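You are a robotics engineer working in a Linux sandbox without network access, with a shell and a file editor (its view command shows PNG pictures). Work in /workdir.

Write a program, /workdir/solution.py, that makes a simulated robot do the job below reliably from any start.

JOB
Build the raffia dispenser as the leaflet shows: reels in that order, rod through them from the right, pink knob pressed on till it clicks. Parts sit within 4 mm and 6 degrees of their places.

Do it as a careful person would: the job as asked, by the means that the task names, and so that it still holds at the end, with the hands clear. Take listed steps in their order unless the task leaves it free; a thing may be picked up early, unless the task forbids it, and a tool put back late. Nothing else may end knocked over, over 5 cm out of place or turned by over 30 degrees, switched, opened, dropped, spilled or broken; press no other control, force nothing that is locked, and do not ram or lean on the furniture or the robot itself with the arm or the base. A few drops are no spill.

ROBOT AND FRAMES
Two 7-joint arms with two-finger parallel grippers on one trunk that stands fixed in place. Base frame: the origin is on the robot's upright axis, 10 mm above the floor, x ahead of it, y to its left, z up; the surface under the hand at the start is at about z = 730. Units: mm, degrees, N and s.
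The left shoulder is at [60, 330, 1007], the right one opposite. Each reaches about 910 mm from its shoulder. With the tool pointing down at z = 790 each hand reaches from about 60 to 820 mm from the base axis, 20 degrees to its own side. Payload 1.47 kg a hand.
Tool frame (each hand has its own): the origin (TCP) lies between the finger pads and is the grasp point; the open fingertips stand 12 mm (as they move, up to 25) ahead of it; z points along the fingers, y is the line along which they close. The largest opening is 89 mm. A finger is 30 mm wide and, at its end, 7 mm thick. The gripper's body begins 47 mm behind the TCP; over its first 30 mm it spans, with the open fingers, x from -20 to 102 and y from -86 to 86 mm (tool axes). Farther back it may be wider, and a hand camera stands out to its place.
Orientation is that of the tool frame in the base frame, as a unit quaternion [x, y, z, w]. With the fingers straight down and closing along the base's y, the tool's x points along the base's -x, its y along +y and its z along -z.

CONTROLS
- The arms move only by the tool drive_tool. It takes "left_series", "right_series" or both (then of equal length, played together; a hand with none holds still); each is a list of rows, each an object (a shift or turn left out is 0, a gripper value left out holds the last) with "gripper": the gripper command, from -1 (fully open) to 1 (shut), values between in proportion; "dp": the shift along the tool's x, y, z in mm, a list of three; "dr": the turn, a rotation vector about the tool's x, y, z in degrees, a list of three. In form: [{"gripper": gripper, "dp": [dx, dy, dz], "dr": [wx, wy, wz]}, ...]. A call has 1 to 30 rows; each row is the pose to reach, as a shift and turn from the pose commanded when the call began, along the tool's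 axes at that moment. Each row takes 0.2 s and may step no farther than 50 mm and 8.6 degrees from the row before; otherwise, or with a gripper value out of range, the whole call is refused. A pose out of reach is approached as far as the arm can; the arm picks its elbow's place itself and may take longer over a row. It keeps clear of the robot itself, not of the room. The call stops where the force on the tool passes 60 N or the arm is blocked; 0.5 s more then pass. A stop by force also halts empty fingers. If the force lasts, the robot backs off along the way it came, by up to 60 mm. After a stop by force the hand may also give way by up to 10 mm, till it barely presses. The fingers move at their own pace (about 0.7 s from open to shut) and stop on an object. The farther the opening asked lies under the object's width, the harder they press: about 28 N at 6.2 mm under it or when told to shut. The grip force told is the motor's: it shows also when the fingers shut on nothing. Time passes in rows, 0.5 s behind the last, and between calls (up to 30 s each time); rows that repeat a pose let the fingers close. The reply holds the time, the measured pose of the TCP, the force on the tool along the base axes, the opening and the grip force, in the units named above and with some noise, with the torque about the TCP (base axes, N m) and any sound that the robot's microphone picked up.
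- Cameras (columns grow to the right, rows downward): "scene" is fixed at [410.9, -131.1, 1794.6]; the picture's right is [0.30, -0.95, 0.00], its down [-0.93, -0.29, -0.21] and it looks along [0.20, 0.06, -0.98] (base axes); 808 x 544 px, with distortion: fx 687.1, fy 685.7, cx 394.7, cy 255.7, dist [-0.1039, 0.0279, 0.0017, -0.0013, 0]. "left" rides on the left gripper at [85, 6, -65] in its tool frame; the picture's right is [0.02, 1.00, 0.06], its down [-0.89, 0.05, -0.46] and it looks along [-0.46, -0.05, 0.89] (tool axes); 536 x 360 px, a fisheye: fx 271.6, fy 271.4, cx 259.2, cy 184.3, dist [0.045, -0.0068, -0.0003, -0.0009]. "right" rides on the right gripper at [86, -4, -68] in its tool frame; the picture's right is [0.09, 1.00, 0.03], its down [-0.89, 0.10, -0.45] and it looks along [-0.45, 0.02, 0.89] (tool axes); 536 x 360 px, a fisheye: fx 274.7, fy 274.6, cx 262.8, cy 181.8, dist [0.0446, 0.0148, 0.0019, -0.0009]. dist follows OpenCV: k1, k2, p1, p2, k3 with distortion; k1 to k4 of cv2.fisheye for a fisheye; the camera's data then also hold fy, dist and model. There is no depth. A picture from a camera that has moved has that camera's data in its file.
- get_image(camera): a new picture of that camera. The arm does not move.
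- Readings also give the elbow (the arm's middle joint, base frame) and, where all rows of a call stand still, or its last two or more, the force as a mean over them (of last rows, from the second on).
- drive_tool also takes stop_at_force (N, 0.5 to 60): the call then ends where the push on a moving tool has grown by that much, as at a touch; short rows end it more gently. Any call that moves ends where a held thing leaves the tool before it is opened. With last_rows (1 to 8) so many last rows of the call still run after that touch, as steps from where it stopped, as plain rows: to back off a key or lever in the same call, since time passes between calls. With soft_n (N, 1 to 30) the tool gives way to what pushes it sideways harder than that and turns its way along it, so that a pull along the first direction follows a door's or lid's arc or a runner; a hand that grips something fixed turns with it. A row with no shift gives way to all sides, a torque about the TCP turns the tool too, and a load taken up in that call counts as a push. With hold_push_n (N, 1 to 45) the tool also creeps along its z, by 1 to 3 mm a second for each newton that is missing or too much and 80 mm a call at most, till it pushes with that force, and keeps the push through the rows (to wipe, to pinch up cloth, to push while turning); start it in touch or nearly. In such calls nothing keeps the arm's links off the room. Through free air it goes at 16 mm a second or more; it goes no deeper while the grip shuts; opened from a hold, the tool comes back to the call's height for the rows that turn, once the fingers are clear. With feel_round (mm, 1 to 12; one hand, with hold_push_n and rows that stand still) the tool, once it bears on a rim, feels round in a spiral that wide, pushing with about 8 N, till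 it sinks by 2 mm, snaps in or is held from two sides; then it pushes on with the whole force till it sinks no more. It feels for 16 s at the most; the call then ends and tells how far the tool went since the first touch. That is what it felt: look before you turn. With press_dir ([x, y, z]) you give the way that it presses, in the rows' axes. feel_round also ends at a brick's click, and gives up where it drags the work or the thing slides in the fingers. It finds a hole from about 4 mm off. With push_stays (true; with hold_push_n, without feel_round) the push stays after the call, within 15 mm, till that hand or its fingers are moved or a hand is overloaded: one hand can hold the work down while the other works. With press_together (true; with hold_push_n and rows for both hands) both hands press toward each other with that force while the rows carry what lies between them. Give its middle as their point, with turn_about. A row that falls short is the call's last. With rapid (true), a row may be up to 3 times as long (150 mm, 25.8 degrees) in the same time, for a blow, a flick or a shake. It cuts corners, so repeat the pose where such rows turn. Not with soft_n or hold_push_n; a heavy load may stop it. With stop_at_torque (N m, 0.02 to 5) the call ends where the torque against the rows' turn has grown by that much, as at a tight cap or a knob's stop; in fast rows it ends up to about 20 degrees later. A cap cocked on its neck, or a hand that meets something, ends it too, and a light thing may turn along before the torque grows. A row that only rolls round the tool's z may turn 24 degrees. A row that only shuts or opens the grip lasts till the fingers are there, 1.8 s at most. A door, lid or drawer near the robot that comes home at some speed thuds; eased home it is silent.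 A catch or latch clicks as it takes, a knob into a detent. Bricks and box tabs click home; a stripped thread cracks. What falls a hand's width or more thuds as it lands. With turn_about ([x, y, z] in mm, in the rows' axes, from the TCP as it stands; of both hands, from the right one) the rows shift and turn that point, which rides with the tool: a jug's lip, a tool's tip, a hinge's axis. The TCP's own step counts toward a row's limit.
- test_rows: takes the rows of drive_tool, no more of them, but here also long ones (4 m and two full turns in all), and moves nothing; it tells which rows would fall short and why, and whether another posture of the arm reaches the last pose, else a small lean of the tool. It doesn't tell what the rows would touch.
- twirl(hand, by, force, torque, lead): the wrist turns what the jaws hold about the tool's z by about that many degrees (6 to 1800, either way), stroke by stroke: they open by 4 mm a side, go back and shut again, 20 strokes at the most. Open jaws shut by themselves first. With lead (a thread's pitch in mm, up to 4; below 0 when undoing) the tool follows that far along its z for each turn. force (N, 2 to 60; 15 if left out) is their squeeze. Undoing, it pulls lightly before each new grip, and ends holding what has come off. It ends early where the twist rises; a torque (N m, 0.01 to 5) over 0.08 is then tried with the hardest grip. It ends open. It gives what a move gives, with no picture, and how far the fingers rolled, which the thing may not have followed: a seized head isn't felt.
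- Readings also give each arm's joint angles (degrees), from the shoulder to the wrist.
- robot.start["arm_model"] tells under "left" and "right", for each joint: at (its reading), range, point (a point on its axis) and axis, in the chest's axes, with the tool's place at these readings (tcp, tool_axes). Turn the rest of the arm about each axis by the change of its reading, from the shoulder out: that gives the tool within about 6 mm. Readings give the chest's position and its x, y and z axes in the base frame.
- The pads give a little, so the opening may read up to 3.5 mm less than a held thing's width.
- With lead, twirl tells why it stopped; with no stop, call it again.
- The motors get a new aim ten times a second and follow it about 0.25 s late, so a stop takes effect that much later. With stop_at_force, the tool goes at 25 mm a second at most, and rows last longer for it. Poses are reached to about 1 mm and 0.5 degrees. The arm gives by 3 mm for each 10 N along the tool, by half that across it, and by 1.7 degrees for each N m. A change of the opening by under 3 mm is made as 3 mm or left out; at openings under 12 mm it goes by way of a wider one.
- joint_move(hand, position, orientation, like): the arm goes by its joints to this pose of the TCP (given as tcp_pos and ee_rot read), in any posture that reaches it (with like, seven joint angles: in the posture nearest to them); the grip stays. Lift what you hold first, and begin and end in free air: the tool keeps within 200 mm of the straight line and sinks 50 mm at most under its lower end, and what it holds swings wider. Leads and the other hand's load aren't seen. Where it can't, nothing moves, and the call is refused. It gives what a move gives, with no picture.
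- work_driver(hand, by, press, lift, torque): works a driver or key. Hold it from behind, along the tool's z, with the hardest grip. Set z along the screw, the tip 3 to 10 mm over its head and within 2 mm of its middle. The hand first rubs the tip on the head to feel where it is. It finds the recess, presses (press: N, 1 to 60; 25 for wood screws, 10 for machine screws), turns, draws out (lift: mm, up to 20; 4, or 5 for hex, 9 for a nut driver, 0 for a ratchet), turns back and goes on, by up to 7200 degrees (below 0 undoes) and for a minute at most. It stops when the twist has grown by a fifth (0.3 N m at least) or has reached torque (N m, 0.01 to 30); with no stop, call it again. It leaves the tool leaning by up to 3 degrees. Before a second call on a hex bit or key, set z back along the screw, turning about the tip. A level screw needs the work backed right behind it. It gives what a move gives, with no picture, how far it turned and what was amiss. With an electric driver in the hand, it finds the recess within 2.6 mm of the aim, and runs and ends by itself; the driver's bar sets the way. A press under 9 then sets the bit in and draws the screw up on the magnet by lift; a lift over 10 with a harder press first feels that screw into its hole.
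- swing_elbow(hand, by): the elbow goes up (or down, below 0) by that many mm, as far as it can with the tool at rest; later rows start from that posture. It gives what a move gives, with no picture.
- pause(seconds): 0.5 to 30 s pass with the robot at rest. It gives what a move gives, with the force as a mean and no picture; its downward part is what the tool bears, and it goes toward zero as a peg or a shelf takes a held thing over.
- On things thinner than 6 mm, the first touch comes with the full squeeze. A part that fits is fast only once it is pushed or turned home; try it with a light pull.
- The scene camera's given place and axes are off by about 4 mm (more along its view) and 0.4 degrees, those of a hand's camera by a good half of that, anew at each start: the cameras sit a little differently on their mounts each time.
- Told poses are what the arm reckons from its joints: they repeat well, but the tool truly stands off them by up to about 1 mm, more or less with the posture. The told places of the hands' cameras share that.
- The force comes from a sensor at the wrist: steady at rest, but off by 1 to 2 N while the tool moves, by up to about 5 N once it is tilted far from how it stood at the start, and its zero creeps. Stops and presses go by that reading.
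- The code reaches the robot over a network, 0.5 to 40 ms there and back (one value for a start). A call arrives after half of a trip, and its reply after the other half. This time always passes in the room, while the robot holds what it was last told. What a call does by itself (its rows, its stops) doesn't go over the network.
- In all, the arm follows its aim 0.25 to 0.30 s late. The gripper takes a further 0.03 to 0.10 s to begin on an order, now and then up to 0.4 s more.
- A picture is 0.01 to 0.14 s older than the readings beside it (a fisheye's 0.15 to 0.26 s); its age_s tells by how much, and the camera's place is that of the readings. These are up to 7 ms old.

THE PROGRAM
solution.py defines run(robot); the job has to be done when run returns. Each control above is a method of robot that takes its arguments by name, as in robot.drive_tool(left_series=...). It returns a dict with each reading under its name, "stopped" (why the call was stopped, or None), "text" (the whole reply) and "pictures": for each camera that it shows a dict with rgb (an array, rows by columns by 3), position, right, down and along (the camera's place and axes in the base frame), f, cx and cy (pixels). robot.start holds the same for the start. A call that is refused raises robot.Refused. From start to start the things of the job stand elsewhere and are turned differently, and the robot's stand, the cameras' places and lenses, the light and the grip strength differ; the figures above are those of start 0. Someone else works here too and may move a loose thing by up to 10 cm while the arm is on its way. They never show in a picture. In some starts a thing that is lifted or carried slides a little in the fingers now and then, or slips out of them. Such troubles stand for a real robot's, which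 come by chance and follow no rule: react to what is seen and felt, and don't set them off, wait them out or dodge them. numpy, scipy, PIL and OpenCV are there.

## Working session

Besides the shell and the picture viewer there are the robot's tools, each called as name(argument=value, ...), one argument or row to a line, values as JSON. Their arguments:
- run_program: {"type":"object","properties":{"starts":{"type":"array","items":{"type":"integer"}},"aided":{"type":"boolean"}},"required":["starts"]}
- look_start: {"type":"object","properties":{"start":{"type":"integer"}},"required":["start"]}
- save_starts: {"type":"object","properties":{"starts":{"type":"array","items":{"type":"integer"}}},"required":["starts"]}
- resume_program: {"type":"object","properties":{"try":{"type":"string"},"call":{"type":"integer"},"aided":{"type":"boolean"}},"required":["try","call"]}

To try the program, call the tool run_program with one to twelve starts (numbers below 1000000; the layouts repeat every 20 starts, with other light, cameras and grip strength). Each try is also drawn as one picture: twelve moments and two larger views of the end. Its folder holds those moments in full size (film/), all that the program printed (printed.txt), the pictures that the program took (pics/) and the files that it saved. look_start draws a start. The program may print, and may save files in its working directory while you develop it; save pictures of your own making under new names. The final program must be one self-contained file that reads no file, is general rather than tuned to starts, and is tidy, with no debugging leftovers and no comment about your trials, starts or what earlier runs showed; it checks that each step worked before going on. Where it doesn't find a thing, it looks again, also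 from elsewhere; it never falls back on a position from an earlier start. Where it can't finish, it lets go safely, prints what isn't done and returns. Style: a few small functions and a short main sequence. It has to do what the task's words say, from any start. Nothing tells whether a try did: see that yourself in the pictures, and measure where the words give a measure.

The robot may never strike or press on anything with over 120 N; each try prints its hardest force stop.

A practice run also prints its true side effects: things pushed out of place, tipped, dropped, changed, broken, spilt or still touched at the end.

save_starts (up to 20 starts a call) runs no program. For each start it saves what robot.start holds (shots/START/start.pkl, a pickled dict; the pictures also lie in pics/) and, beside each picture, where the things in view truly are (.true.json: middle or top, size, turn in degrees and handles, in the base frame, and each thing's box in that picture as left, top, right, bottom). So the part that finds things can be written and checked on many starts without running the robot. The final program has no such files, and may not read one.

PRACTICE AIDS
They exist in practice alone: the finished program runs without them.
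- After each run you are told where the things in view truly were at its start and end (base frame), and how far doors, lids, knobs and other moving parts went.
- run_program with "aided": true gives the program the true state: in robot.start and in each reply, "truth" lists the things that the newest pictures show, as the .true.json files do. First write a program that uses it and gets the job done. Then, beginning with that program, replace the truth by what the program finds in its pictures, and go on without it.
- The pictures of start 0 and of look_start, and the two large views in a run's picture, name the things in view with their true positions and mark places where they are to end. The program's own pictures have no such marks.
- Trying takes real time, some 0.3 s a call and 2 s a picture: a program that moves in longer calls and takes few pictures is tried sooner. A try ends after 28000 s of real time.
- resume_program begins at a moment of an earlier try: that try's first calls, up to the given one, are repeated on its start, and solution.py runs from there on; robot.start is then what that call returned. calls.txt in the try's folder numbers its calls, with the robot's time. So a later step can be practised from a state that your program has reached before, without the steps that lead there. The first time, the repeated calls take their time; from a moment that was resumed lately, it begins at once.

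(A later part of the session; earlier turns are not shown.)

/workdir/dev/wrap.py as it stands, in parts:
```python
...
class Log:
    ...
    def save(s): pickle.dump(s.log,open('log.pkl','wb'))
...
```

View /workdir/dev/a.png

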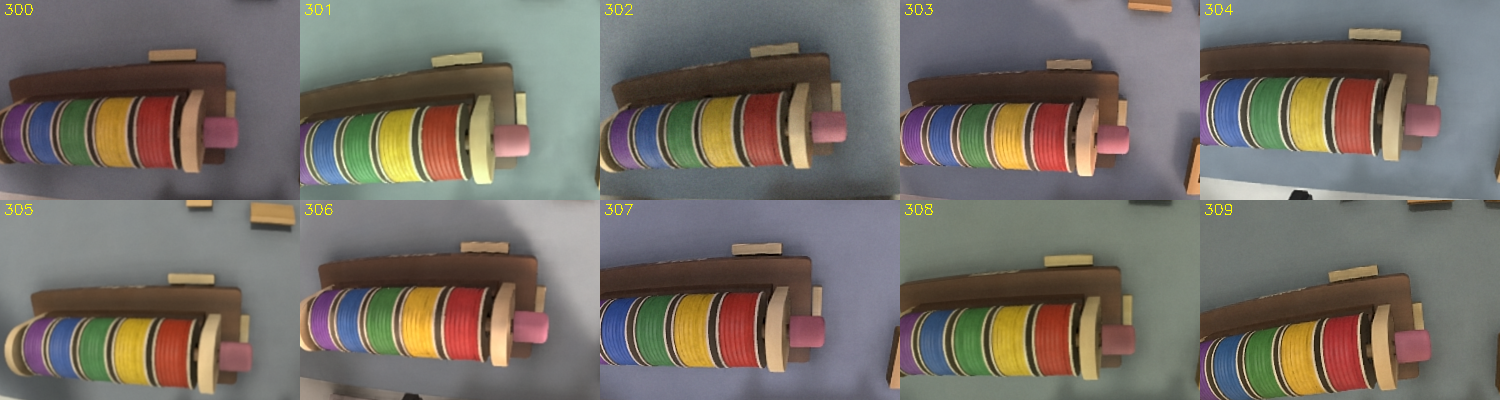

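run_program(
  starts=[310,311,312,313,314,315,316,317,318,319],
)

```text
start 310: the program ran to its end; ended at 418 s after 302 calls; force stops 0; side effects: none; picture: runs/032_start310/film.png
truly, at the start (base frame, mm): dispenser upright middle [468.0, 7.0, 795.0], turned -179.0 degrees; dispenser upright middle [466.0, 77.0, 795.0], turned -179.0 degrees; red raffia reel middle [308.0, 50.0, 784.0], turned -165.0 degrees; yellow raffia reel middle [311.0, -63.0, 784.0], turned -165.0 degrees; green raffia reel middle [305.0, 162.0, 784.0], turned -165.0 degrees; blue raffia reel middle [309.0, -6.0, 784.0], turned -165.0 degrees; purple raffia reel middle [307.0, 106.0, 784.0], turned -165.0 degrees; dispenser rod middle [320.0, -430.0, 775.0], turned -41.0 degrees; end knob middle [312.0, -117.0, 770.0], turned -89.0 degrees; dispenser base middle [430.0, -181.0, 774.0], turned -89.0 degrees; raffia dispenser project board middle [393.0, -182.0, 760.0], turned -89.0 degrees; raffia dispenser leaflet middle [679.0, -68.0, 881.0], turned -90.0 degrees; yellow t-shirt middle [521.0, 377.0, 783.0], its own corners (two of the hem, then the upper outer ends) [[461.0, 351.0, 749.0], [511.0, 400.0, 749.0], [627.0, 369.0, 749.0], [546.0, 339.0, 749.0]], the middle of its top edge [537.0, 356.0, 825.0], 17% lying open
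truly, at the end (base frame, mm): dispenser upright middle [432.0, -260.0, 795.0], turned -179.0 degrees; dispenser upright middle [430.0, -100.0, 795.0], turned -179.0 degrees; red raffia reel middle [430.0, -123.0, 799.0], turned -179.0 degrees; yellow raffia reel middle [431.0, -152.0, 799.0], turned 180.0 degrees; green raffia reel middle [431.0, -181.0, 799.0], turned -179.0 degrees; blue raffia reel middle [432.0, -209.0, 799.0], turned -179.0 degrees; purple raffia reel middle [432.0, -237.0, 799.0], turned 1.0 degrees; dispenser rod middle [431.0, -184.0, 799.0], turned -179.0 degrees; end knob middle [429.0, -82.0, 799.0], turned -179.0 degrees; dispenser base middle [431.0, -180.0, 774.0], turned -89.0 degrees; raffia dispenser project board middle [393.0, -182.0, 760.0], turned -89.0 degrees; raffia dispenser leaflet middle [679.0, -68.0, 881.0], turned -90.0 degrees; yellow t-shirt middle [521.0, 377.0, 783.0], its own corners (two of the hem, then the upper outer ends) [[461.0, 351.0, 749.0], [511.0, 400.0, 749.0], [627.0, 369.0, 749.0], [546.0, 339.0, 749.0]], the middle of its top edge [537.0, 356.0, 825.0], 17% lying open

start 311: the program ran to its end; ended at 418 s after 308 calls; force stops 0; side effects: none; picture: runs/032_start311/film.png
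truly, at the start (base frame, mm): dispenser upright middle [528.0, -99.0, 781.0], turned 174.0 degrees; dispenser upright middle [535.0, -26.0, 781.0], turned 174.0 degrees; red raffia reel middle [369.0, -33.0, 770.0], turned -178.0 degrees; yellow raffia reel middle [357.0, -149.0, 770.0], turned -178.0 degrees; green raffia reel middle [381.0, 82.0, 770.0], turned -178.0 degrees; blue raffia reel middle [363.0, -91.0, 770.0], turned -178.0 degrees; purple raffia reel middle [375.0, 25.0, 770.0], turned -178.0 degrees; dispenser rod middle [316.0, -527.0, 760.0], turned -91.0 degrees; end knob middle [351.0, -205.0, 755.0], turned -96.0 degrees; dispenser base middle [464.0, -287.0, 758.0], turned -96.0 degrees; raffia dispenser project board middle [425.0, -283.0, 744.0], turned -96.0 degrees; yellow t-shirt middle [624.0, 256.0, 767.0], its own corners (two of the hem, then the upper outer ends) [[562.0, 237.0, 733.0], [617.0, 279.0, 733.0], [728.0, 234.0, 733.0], [644.0, 214.0, 733.0]], the middle of its top edge [638.0, 232.0, 809.0], 17% lying open; raffia dispenser leaflet middle [738.0, -405.0, 864.0], turned -101.0 degrees
truly, at the end (base frame, mm): dispenser upright middle [475.0, -204.0, 781.0], turned 174.0 degrees; dispenser upright middle [456.0, -370.0, 781.0], turned 174.0 degrees; red raffia reel middle [472.0, -227.0, 785.0], turned 176.0 degrees; yellow raffia reel middle [469.0, -257.0, 785.0], turned 176.0 degrees; green raffia reel middle [466.0, -287.0, 785.0], turned -7.0 degrees; blue raffia reel middle [462.0, -316.0, 785.0], turned 174.0 degrees; purple raffia reel middle [459.0, -346.0, 785.0], turned 174.0 degrees; dispenser rod middle [465.0, -291.0, 785.0], turned -6.0 degrees; end knob middle [477.0, -186.0, 785.0], turned -6.0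 degrees; dispenser base middle [466.0, -287.0, 758.0], turned -96.0 degrees; raffia dispenser project board middle [426.0, -283.0, 744.0], turned -96.0 degrees; yellow t-shirt middle [624.0, 256.0, 767.0], its own corners (two of the hem, then the upper outer ends) [[562.0, 237.0, 733.0], [617.0, 279.0, 733.0], [728.0, 234.0, 733.0], [644.0, 214.0, 733.0]], the middle of its top edge [638.0, 232.0, 809.0], 17% lying open; raffia dispenser leaflet middle [738.0, -405.0, 864.0], turned -101.0 degrees

start 312: the program ran to its end; ended at 718 s after 520 calls; force stops 0; side effects: none; picture: runs/032_start312/film.png
truly, at the start (base frame, mm): dispenser upright middle [690.0, 22.0, 797.0], turned -177.0 degrees; dispenser upright middle [686.0, 95.0, 797.0], turned -177.0 degrees; red raffia reel middle [523.0, 62.0, 786.0], turned -174.0 degrees; yellow raffia reel middle [529.0, -54.0, 786.0], turned -175.0 degrees; green raffia reel middle [517.0, 175.0, 786.0], turned 85.0 degrees; blue raffia reel middle [526.0, 4.0, 786.0], turned -175.0 degrees; purple raffia reel middle [520.0, 120.0, 786.0], turned -171.0 degrees; dispenser rod middle [549.0, -435.0, 776.0], turned -35.0 degrees; end knob middle [532.0, -110.0, 771.0], turned -90.0 degrees; raffia dispenser project board middle [618.0, -176.0, 761.0], turned -87.0 degrees; dispenser base middle [657.0, -174.0, 775.0], turned -87.0 degrees; yellow t-shirt middle [730.0, 387.0, 783.0], its own corners (two of the hem, then the upper outer ends) [[671.0, 359.0, 749.0], [719.0, 409.0, 749.0], [836.0, 382.0, 749.0], [756.0, 349.0, 749.0]], the middle of its top edge [747.0, 366.0, 825.0], 17% lying open
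truly, at the end (base frame, mm): dispenser upright middle [655.0, -90.0, 797.0], turned -177.0 degrees; dispenser upright middle [662.0, -257.0, 797.0], turned -177.0 degrees; red raffia reel middle [656.0, -114.0, 801.0], turned -171.0 degrees; yellow raffia reel middle [658.0, -143.0, 801.0], turned -171.0 degrees; green raffia reel middle [659.0, -173.0, 801.0], turned -171.0 degrees; blue raffia reel middle [660.0, -202.0, 801.0], turned -171.0 degrees; purple raffia reel middle [662.0, -232.0, 801.0], turned -171.0 degrees; dispenser rod middle [659.0, -179.0, 801.0], turned -177.0 degrees; end knob middle [654.0, -73.0, 801.0], turned 3.0 degrees; dispenser base middle [659.0, -173.0, 775.0], turned -87.0 degrees; raffia dispenser project board middle [619.0, -176.0, 761.0], turned -87.0 degrees; yellow t-shirt middle [730.0, 387.0, 783.0], its own corners (two of the hem, then the upper outer ends) [[671.0, 359.0, 749.0], [719.0, 409.0, 749.0], [836.0, 382.0, 749.0], [756.0, 349.0, 749.0]], the middle of its top edge [747.0, 366.0, 825.0], 17% lying open; raffia dispenser leaflet middle [939.0, -199.0, 881.0], turned -103.0 degrees
Trouble with the pink knob: it slipped out of the fingers.
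Trouble with the pink knob: it lies where the fingers cannot get at it.

start 313: the program ran to its end; ended at 419 s after 314 calls; force stops 0; side effects: none; picture: runs/032_start313/film.png
truly, at the start (base frame, mm): dispenser upright middle [575.0, 10.0, 782.0], turned 178.0 degrees; dispenser upright middle [578.0, 84.0, 782.0], turned 178.0 degrees; red raffia reel middle [408.0, 66.0, 771.0], turned -171.0 degrees; yellow raffia reel middle [403.0, -53.0, 771.0], turned -173.0 degrees; green raffia reel middle [413.0, 186.0, 771.0], turned -168.0 degrees; blue raffia reel middle [405.0, 6.0, 771.0], turned 88.0 degrees; purple raffia reel middle [410.0, 126.0, 771.0], turned -170.0 degrees; dispenser rod middle [387.0, -444.0, 761.0], turned -51.0 degrees; end knob middle [401.0, -111.0, 756.0], turned -90.0 degrees; dispenser base middle [522.0, -188.0, 759.0], turned -92.0 degrees; raffia dispenser project board middle [482.0, -186.0, 745.0], turned -92.0 degrees; raffia dispenser leaflet middle [814.0, -225.0, 865.0], turned -94.0 degrees; yellow t-shirt middle [646.0, 364.0, 767.0], its own corners (two of the hem, then the upper outer ends) [[585.0, 342.0, 733.0], [637.0, 387.0, 733.0], [751.0, 349.0, 733.0], [669.0, 324.0, 733.0]], the middle of its top edge [661.0, 342.0, 809.0], 17% lying open
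truly, at the end (base frame, mm): dispenser upright middle [526.0, -101.0, 782.0], turned 178.0 degrees; dispenser upright middle [519.0, -272.0, 782.0], turned 178.0 degrees; red raffia reel middle [525.0, -125.0, 787.0], turned -3.0 degrees; yellow raffia reel middle [524.0, -155.0, 787.0], turned -179.0 degrees; green raffia reel middle [522.0, -186.0, 787.0], turned -178.0 degrees; blue raffia reel middle [521.0, -216.0, 787.0], turned -175.0 degrees; purple raffia reel middle [520.0, -247.0, 787.0], turned -165.0 degrees; dispenser rod middle [522.0, -193.0, 787.0], turned -2.0 degrees; end knob middle [526.0, -84.0, 787.0], turned -2.0 degrees; dispenser base middle [522.0, -187.0, 759.0], turned -92.0 degrees; raffia dispenser project board middle [482.0, -186.0, 745.0], turned -92.0 degrees; yellow t-shirt middle [646.0, 364.0, 767.0], its own corners (two of the hem, then the upper outer ends) [[585.0, 342.0, 733.0], [637.0, 387.0, 733.0], [751.0, 349.0, 733.0], [669.0, 324.0, 733.0]], the middle of its top edge [661.0, 342.0, 809.0], 17% lying open; raffia dispenser leaflet middle [814.0, -225.0, 865.0], turned -94.0 degrees

start 314: the program ran to its end; ended at 375 s after 285 calls; force stops 0; side effects: none; picture: runs/032_start314/film.png
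truly, at the start (base frame, mm): dispenser upright middle [488.0, 66.0, 791.0], turned 177.0 degrees; dispenser upright middle [491.0, 138.0, 791.0], turned 177.0 degrees; red raffia reel middle [327.0, 122.0, 780.0], turned -178.0 degrees; yellow raffia reel middle [322.0, 7.0, 780.0], turned 26.0 degrees; green raffia reel middle [332.0, 236.0, 780.0], turned -178.0 degrees; blue raffia reel middle [325.0, 64.0, 780.0], turned 89.0 degrees; purple raffia reel middle [330.0, 179.0, 780.0], turned -178.0 degrees; dispenser rod middle [305.0, -369.0, 770.0], turned -23.0 degrees; end knob middle [319.0, -49.0, 766.0], turned -94.0 degrees; dispenser base middle [436.0, -123.0, 769.0], turned -93.0 degrees; raffia dispenser project board middle [398.0, -121.0, 755.0], turned -93.0 degrees; raffia dispenser leaflet middle [704.0, -203.0, 875.0], turned -89.0 degrees; yellow t-shirt middle [564.0, 428.0, 778.0], its own corners (two of the hem, then the upper outer ends) [[503.0, 406.0, 744.0], [555.0, 451.0, 744.0], [669.0, 412.0, 744.0], [586.0, 388.0, 744.0]], the middle of its top edge [578.0, 405.0, 819.0], 17% lying open
truly, at the end (base frame, mm): dispenser upright middle [433.0, -206.0, 791.0], turned 177.0 degrees; dispenser upright middle [441.0, -42.0, 791.0], turned 177.0 degrees; red raffia reel middle [440.0, -66.0, 795.0], turned 177.0 degrees; yellow raffia reel middle [439.0, -95.0, 795.0], turned -3.0 degrees; green raffia reel middle [437.0, -124.0, 795.0], turned -3.0 degrees; blue raffia reel middle [436.0, -154.0, 795.0], turned -3.0 degrees; purple raffia reel middle [434.0, -182.0, 795.0], turned 177.0 degrees; dispenser rod middle [437.0, -128.0, 795.0], turned -3.0 degrees; end knob middle [443.0, -24.0, 795.0], turned -2.0 degrees; dispenser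 base middle [437.0, -124.0, 769.0], turned -93.0 degrees; raffia dispenser project board middle [398.0, -121.0, 755.0], turned -93.0 degrees; yellow t-shirt middle [564.0, 428.0, 778.0], its own corners (two of the hem, then the upper outer ends) [[503.0, 406.0, 744.0], [555.0, 451.0, 744.0], [669.0, 412.0, 744.0], [586.0, 388.0, 744.0]], the middle of its top edge [578.0, 405.0, 819.0], 17% lying open; raffia dispenser leaflet middle [704.0, -203.0, 875.0], turned -89.0 degrees

start 315: the program ran to its end; ended at 559 s after 387 calls; force stops 0; side effects: none; picture: runs/032_start315/film.png
truly, at the start (base frame, mm): dispenser upright middle [517.0, -119.0, 781.0], turned 174.0 degrees; dispenser upright middle [523.0, -50.0, 781.0], turned 174.0 degrees; red raffia reel middle [364.0, -57.0, 771.0], turned -109.0 degrees; yellow raffia reel middle [353.0, -169.0, 771.0], turned 180.0 degrees; green raffia reel middle [374.0, 54.0, 771.0], turned -99.0 degrees; blue raffia reel middle [358.0, -113.0, 771.0], turned 179.0 degrees; purple raffia reel middle [369.0, -2.0, 771.0], turned 178.0 degrees; dispenser rod middle [318.0, -532.0, 761.0], turned -16.0 degrees; end knob middle [348.0, -222.0, 757.0], turned -94.0 degrees; dispenser base middle [457.0, -300.0, 760.0], turned -96.0 degrees; raffia dispenser project board middle [420.0, -297.0, 747.0], turned -96.0 degrees; raffia dispenser leaflet middle [734.0, -382.0, 867.0], turned -91.0 degrees; yellow t-shirt middle [614.0, 244.0, 769.0], its own corners (two of the hem, then the upper outer ends) [[552.0, 225.0, 736.0], [607.0, 267.0, 736.0], [718.0, 222.0, 736.0], [635.0, 202.0, 735.0]], the middle of its top edge [628.0, 220.0, 811.0], 17% lying open
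truly, at the end (base frame, mm): dispenser upright middle [466.0, -219.0, 781.0], turned 174.0 degrees; dispenser upright middle [450.0, -378.0, 781.0], turned 174.0 degrees; red raffia reel middle [464.0, -242.0, 786.0], turned 163.0 degrees; yellow raffia reel middle [461.0, -270.0, 786.0], turned 138.0 degrees; green raffia reel middle [458.0, -299.0, 786.0], turned 138.0 degrees; blue raffia reel middle [455.0, -327.0, 786.0], turned 138.0 degrees; purple raffia reel middle [452.0, -356.0, 786.0], turned 133.0 degrees; dispenser rod middle [458.0, -302.0, 785.0], turned 174.0 degrees; end knob middle [468.0, -201.0, 785.0], turned -6.0 degrees; dispenser base middle [458.0, -299.0, 760.0], turned -96.0 degrees; raffia dispenser project board middle [420.0, -296.0, 747.0], turned -96.0 degrees; yellow t-shirt middle [614.0, 244.0, 769.0], its own corners (two of the hem, then the upper outer ends) [[552.0, 225.0, 736.0], [607.0, 267.0, 736.0], [718.0, 222.0, 736.0], [635.0, 202.0, 735.0]], the middle of its top edge [628.0, 220.0, 811.0], 17% lying open; raffia dispenser leaflet middle [734.0, -382.0, 867.0], turned -91.0 degrees
Trouble with the pink knob: it slipped out of the fingers.

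start 316: the program ran to its end; ended at 426 s after 306 calls; force stops 0; side effects: none; picture: runs/032_start316/film.png
truly, at the start (base frame, mm): dispenser upright middle [509.0, -38.0, 780.0], turned -175.0 degrees; dispenser upright middle [503.0, 37.0, 780.0], turned -175.0 degrees; red raffia reel middle [336.0, -2.0, 769.0], turned -172.0 degrees; yellow raffia reel middle [346.0, -122.0, 769.0], turned -173.0 degrees; green raffia reel middle [326.0, 117.0, 769.0], turned -170.0 degrees; blue raffia reel middle [341.0, -62.0, 769.0], turned -94.0 degrees; purple raffia reel middle [331.0, 57.0, 769.0], turned -172.0 degrees; dispenser rod middle [379.0, -512.0, 759.0], turned -54.0 degrees; end knob middle [351.0, -179.0, 754.0], turned -84.0 degrees; yellow t-shirt middle [535.0, 323.0, 765.0], its own corners (two of the hem, then the upper outer ends) [[477.0, 293.0, 731.0], [524.0, 344.0, 731.0], [641.0, 321.0, 731.0], [562.0, 285.0, 731.0]], the middle of its top edge [552.0, 302.0, 807.0], 17% lying open; dispenser base middle [481.0, -240.0, 758.0], turned -85.0 degrees; raffia dispenser project board middle [441.0, -244.0, 743.0], turned -85.0 degrees; raffia dispenser leaflet middle [756.0, -206.0, 863.0], turned -84.0 degrees
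truly, at the end (base frame, mm): dispenser upright middle [475.0, -154.0, 780.0], turned -175.0 degrees; dispenser upright middle [489.0, -324.0, 780.0], turned -175.0 degrees; red raffia reel middle [477.0, -178.0, 785.0], turned -166.0 degrees; yellow raffia reel middle [479.0, -208.0, 785.0], turned -173.0 degrees; green raffia reel middle [482.0, -238.0, 785.0], turned -173.0 degrees; blue raffia reel middle [484.0, -269.0, 785.0], turned -166.0 degrees; purple raffia reel middle [486.0, -299.0, 785.0], turned 5.0 degrees; dispenser rod middle [482.0, -243.0, 785.0], turned 5.0 degrees; end knob middle [474.0, -134.0, 785.0], turned 5.0 degrees; dispenser base middle [482.0, -239.0, 758.0], turned -85.0 degrees; raffia dispenser project board middle [441.0, -244.0, 743.0], turned -85.0 degrees; raffia dispenser leaflet middle [756.0, -206.0, 863.0], turned -84.0 degrees; yellow t-shirt middle [535.0, 323.0, 765.0], its own corners (two of the hem, then the upper outer ends) [[477.0, 293.0, 731.0], [524.0, 344.0, 731.0], [641.0, 321.0, 731.0], [562.0, 285.0, 731.0]], the middle of its top edge [552.0, 302.0, 807.0], 17% lying open

start 317: the program ran to its end; ended at 427 s after 312 calls; force stops 0; side effects: none; picture: runs/032_start317/film.png
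truly, at the start (base frame, mm): dispenser upright middle [689.0, 13.0, 788.0], turned 173.0 degrees; dispenser upright middle [698.0, 87.0, 788.0], turned 173.0 degrees; red raffia reel middle [528.0, 82.0, 777.0], turned -178.0 degrees; yellow raffia reel middle [514.0, -35.0, 777.0], turned -178.0 degrees; green raffia reel middle [543.0, 200.0, 777.0], turned -178.0 degrees; blue raffia reel middle [521.0, 23.0, 777.0], turned -178.0 degrees; purple raffia reel middle [535.0, 141.0, 777.0], turned -178.0 degrees; dispenser rod middle [468.0, -421.0, 767.0], turned -90.0 degrees; end knob middle [508.0, -92.0, 762.0], turned -97.0 degrees; raffia dispenser project board middle [582.0, -173.0, 751.0], turned -97.0 degrees; dispenser base middle [621.0, -178.0, 765.0], turned -97.0 degrees
truly, at the end (base frame, mm): dispenser upright middle [632.0, -93.0, 788.0], turned 173.0 degrees; dispenser upright middle [612.0, -261.0, 788.0], turned 173.0 degrees; red raffia reel middle [629.0, -117.0, 793.0], turned -7.0 degrees; yellow raffia reel middle [626.0, -146.0, 792.0], turned -7.0 degrees; green raffia reel middle [622.0, -177.0, 793.0], turned 173.0 degrees; blue raffia reel middle [618.0, -207.0, 792.0], turned 173.0 degrees; purple raffia reel middle [615.0, -236.0, 792.0], turned -7.0 degrees; dispenser rod middle [621.0, -181.0, 792.0], turned 173.0 degrees; end knob middle [634.0, -74.0, 792.0], turned 173.0 degrees; dispenser base middle [622.0, -177.0, 765.0], turned -97.0 degrees; raffia dispenser project board middle [582.0, -173.0, 751.0], turned -97.0 degrees; raffia dispenser leaflet middle [837.0, -291.0, 871.0], turned -97.0 degrees; yellow t-shirt middle [789.0, 363.0, 773.0], its own corners (two of the hem, then the upper outer ends) [[726.0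, 345.0, 740.0], [782.0, 386.0, 739.0], [893.0, 339.0, 740.0], [808.0, 321.0, 739.0]], the middle of its top edge [802.0, 339.0, 815.0], 17% lying open

start 318: the program ran to its end; ended at 570 s after 377 calls; force stops 0; side effects: none; picture: runs/032_start318/film.png
truly, at the start (base frame, mm): dispenser upright middle [522.0, -11.0, 799.0], turned -177.0 degrees; dispenser upright middle [518.0, 63.0, 799.0], turned -177.0 degrees; red raffia reel middle [352.0, 33.0, 788.0], turned 3.0 degrees; yellow raffia reel middle [359.0, -89.0, 788.0], turned 1.0 degrees; green raffia reel middle [346.0, 147.0, 788.0], turned 1.0 degrees; blue raffia reel middle [355.0, -30.0, 788.0], turned 2.0 degrees; purple raffia reel middle [349.0, 88.0, 788.0], turned 1.0 degrees; dispenser rod middle [380.0, -475.0, 778.0], turned -27.0 degrees; end knob middle [362.0, -146.0, 773.0], turned -82.0 degrees; dispenser base middle [489.0, -210.0, 777.0], turned -87.0 degrees; raffia dispenser project board middle [449.0, -212.0, 762.0], turned -87.0 degrees; yellow t-shirt middle [560.0, 351.0, 785.0], its own corners (two of the hem, then the upper outer ends) [[501.0, 323.0, 751.0], [549.0, 373.0, 751.0], [666.0, 346.0, 751.0], [586.0, 313.0, 751.0]], the middle of its top edge [576.0, 330.0, 826.0], 17% lying open; raffia dispenser leaflet middle [758.0, -105.0, 882.0], turned -98.0 degrees
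truly, at the end (base frame, mm): dispenser upright middle [485.0, -124.0, 799.0], turned -177.0 degrees; dispenser upright middle [493.0, -293.0, 799.0], turned 3.0 degrees; red raffia reel middle [486.0, -148.0, 804.0], turned -168.0 degrees; yellow raffia reel middle [488.0, -178.0, 804.0], turned -168.0 degrees; green raffia reel middle [489.0, -209.0, 804.0], turned -167.0 degrees; blue raffia reel middle [491.0, -238.0, 804.0], turned -167.0 degrees; purple raffia reel middle [492.0, -269.0, 804.0], turned -171.0 degrees; dispenser rod middle [489.0, -213.0, 804.0], turned -177.0 degrees; end knob middle [484.0, -105.0, 804.0], turned 6.0 degrees; dispenser base middle [489.0, -209.0, 777.0], turned -87.0 degrees; raffia dispenser project board middle [449.0, -212.0, 762.0], turned -87.0 degrees; raffia dispenser leaflet middle [758.0, -105.0, 882.0], turned -98.0 degrees; yellow t-shirt middle [560.0, 351.0, 785.0], its own corners (two of the hem, then the upper outer ends) [[501.0, 323.0, 751.0], [549.0, 373.0, 751.0], [666.0, 346.0, 751.0], [586.0, 313.0, 751.0]], the middle of its top edge [576.0, 330.0, 826.0], 17% lying open
Trouble with the pale upright: it slipped out of the fingers.

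start 319: the program ran to its end; ended at 419 s after 310 calls; force stops 0; side effects: none; picture: runs/032_start319/film.png
truly, at the start (base frame, mm): dispenser upright middle [667.0, 25.0, 799.0], turned -178.0 degrees; dispenser upright middle [665.0, 98.0, 799.0], turned -178.0 degrees; red raffia reel middle [500.0, 69.0, 788.0], turned -123.0 degrees; yellow raffia reel middle [503.0, -48.0, 788.0], turned -124.0 degrees; green raffia reel middle [497.0, 186.0, 788.0], turned -122.0 degrees; blue raffia reel middle [501.0, 11.0, 788.0], turned -124.0 degrees; purple raffia reel middle [498.0, 127.0, 788.0], turned -123.0 degrees; dispenser rod middle [514.0, -431.0, 778.0], turned -84.0 degrees; end knob middle [505.0, -104.0, 773.0], turned -88.0 degrees; raffia dispenser project board middle [589.0, -172.0, 762.0], turned -88.0 degrees; dispenser base middle [628.0, -171.0, 777.0], turned -88.0 degrees; yellow t-shirt middle [715.0, 388.0, 785.0], its own corners (two of the hem, then the upper outer ends) [[656.0, 361.0, 751.0], [705.0, 410.0, 751.0], [821.0, 380.0, 751.0], [741.0, 349.0, 751.0]], the middle of its top edge [732.0, 366.0, 827.0], 17% lying open
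truly, at the end (base frame, mm): dispenser upright middle [632.0, -253.0, 799.0], turned -179.0 degrees; dispenser upright middle [628.0, -86.0, 799.0], turned -178.0 degrees; red raffia reel middle [629.0, -110.0, 803.0], turned -177.0 degrees; yellow raffia reel middle [629.0, -140.0, 803.0], turned -177.0 degrees; green raffia reel middle [630.0, -169.0, 803.0], turned -177.0 degrees; blue raffia reel middle [631.0, -199.0, 803.0], turned -177.0 degrees; purple raffia reel middle [632.0, -229.0, 803.0], turned -177.0 degrees; dispenser rod middle [631.0, -174.0, 803.0], turned 1.0 degrees; end knob middle [628.0, -67.0, 803.0], turned 2.0 degrees; dispenser base middle [630.0, -170.0, 777.0], turned -89.0 degrees; raffia dispenser project board middle [590.0, -172.0, 762.0], turned -88.0 degrees; yellow t-shirt middle [715.0, 388.0, 785.0], its own corners (two of the hem, then the upper outer ends) [[656.0, 361.0, 751.0], [705.0, 410.0, 751.0], [821.0, 380.0, 751.0], [741.0, 349.0, 751.0]], the middle of its top edge [732.0, 366.0, 827.0], 17% lying open; raffia dispenser leaflet middle [899.0, -242.0, 882.0], turned -91.0 degrees
```

```bash
cd /workdir; md5sum solution.py dev/final_v11.py; ls runs | tail -12; for s in 310 311 312; do ls runs/032_start$s | head -20; ls runs/032_start$s/pics | tail -4; done
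```

```text
e22dc32344b566c346ec747dd1cd6265  solution.py
e22dc32344b566c346ec747dd1cd6265  dev/final_v11.py
031_start308
031_start309
032_start310
032_start311
032_start312
032_start313
032_start314
032_start315
032_start316
032_start317
032_start318
032_start319
calls.txt
film
film.png
pics
printed.txt
solution.py
314_right.json
314_right.png
341_right.json
341_right.png
calls.txt
film
film.png
pics
printed.txt
solution.py
316_right.json
316_right.png
348_right.json
348_right.png
calls.txt
film
film.png
pics
printed.txt
solution.py
535_right.json
535_right.png
569_right.json
569_right.png
```

```bash
cd /workdir; python - <<'E'
import glob
from PIL import Image, ImageDraw
ims=[]
for s in range(310,320):
    f=sorted(glob.glob(f'runs/032_start{s}/pics/*right.png'))[-1]
    im=Image.open(f).convert('RGB'); ImageDraw.Draw(im).text((5,5),str(s),fill=(255,0,0)); ims.append(im)
W,H=ims[0].size
m=Image.new('RGB',(W*3,H*4))
for i,im in enumerate(ims): m.paste(im,((i%3)*W,(i//3)*H))
m.save('dev/end_032.png')
E
for s in $(seq 310 319); do echo "== $s"; tail -4 runs/032_start$s/printed.txt; cmp runs/032_start$s/solution.py solution.py; done
```

```text
== 310
== 311
== 312
Trouble with the pink knob: it slipped out of the fingers.
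Trouble with the pink knob: it lies where the fingers cannot get at it.
== 313
== 314
== 315
Trouble with the pink knob: it slipped out of the fingers.
== 316
== 317
== 318
Trouble with the pale upright: it slipped out of the fingers.
== 319
```

View /workdir/dev/end_032.png

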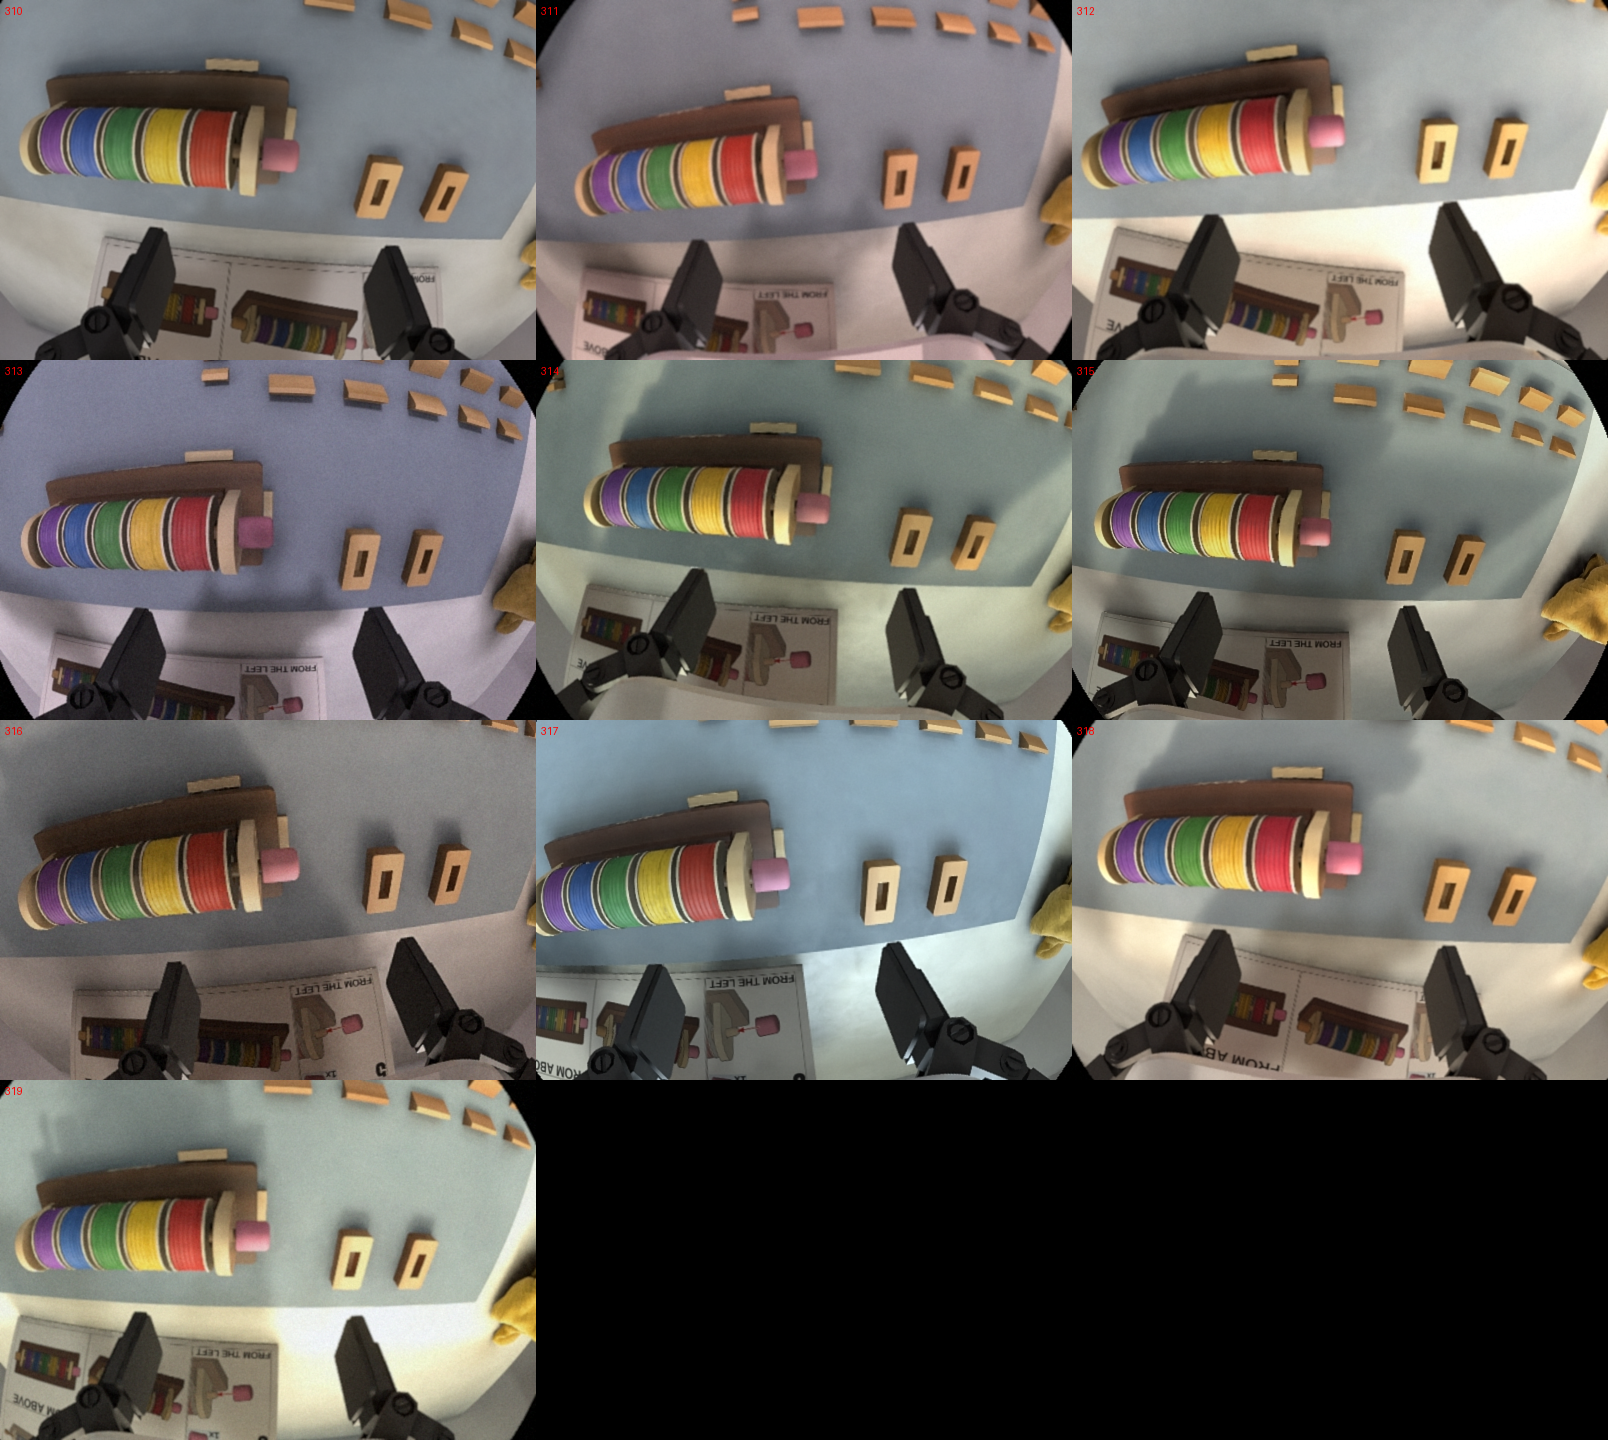

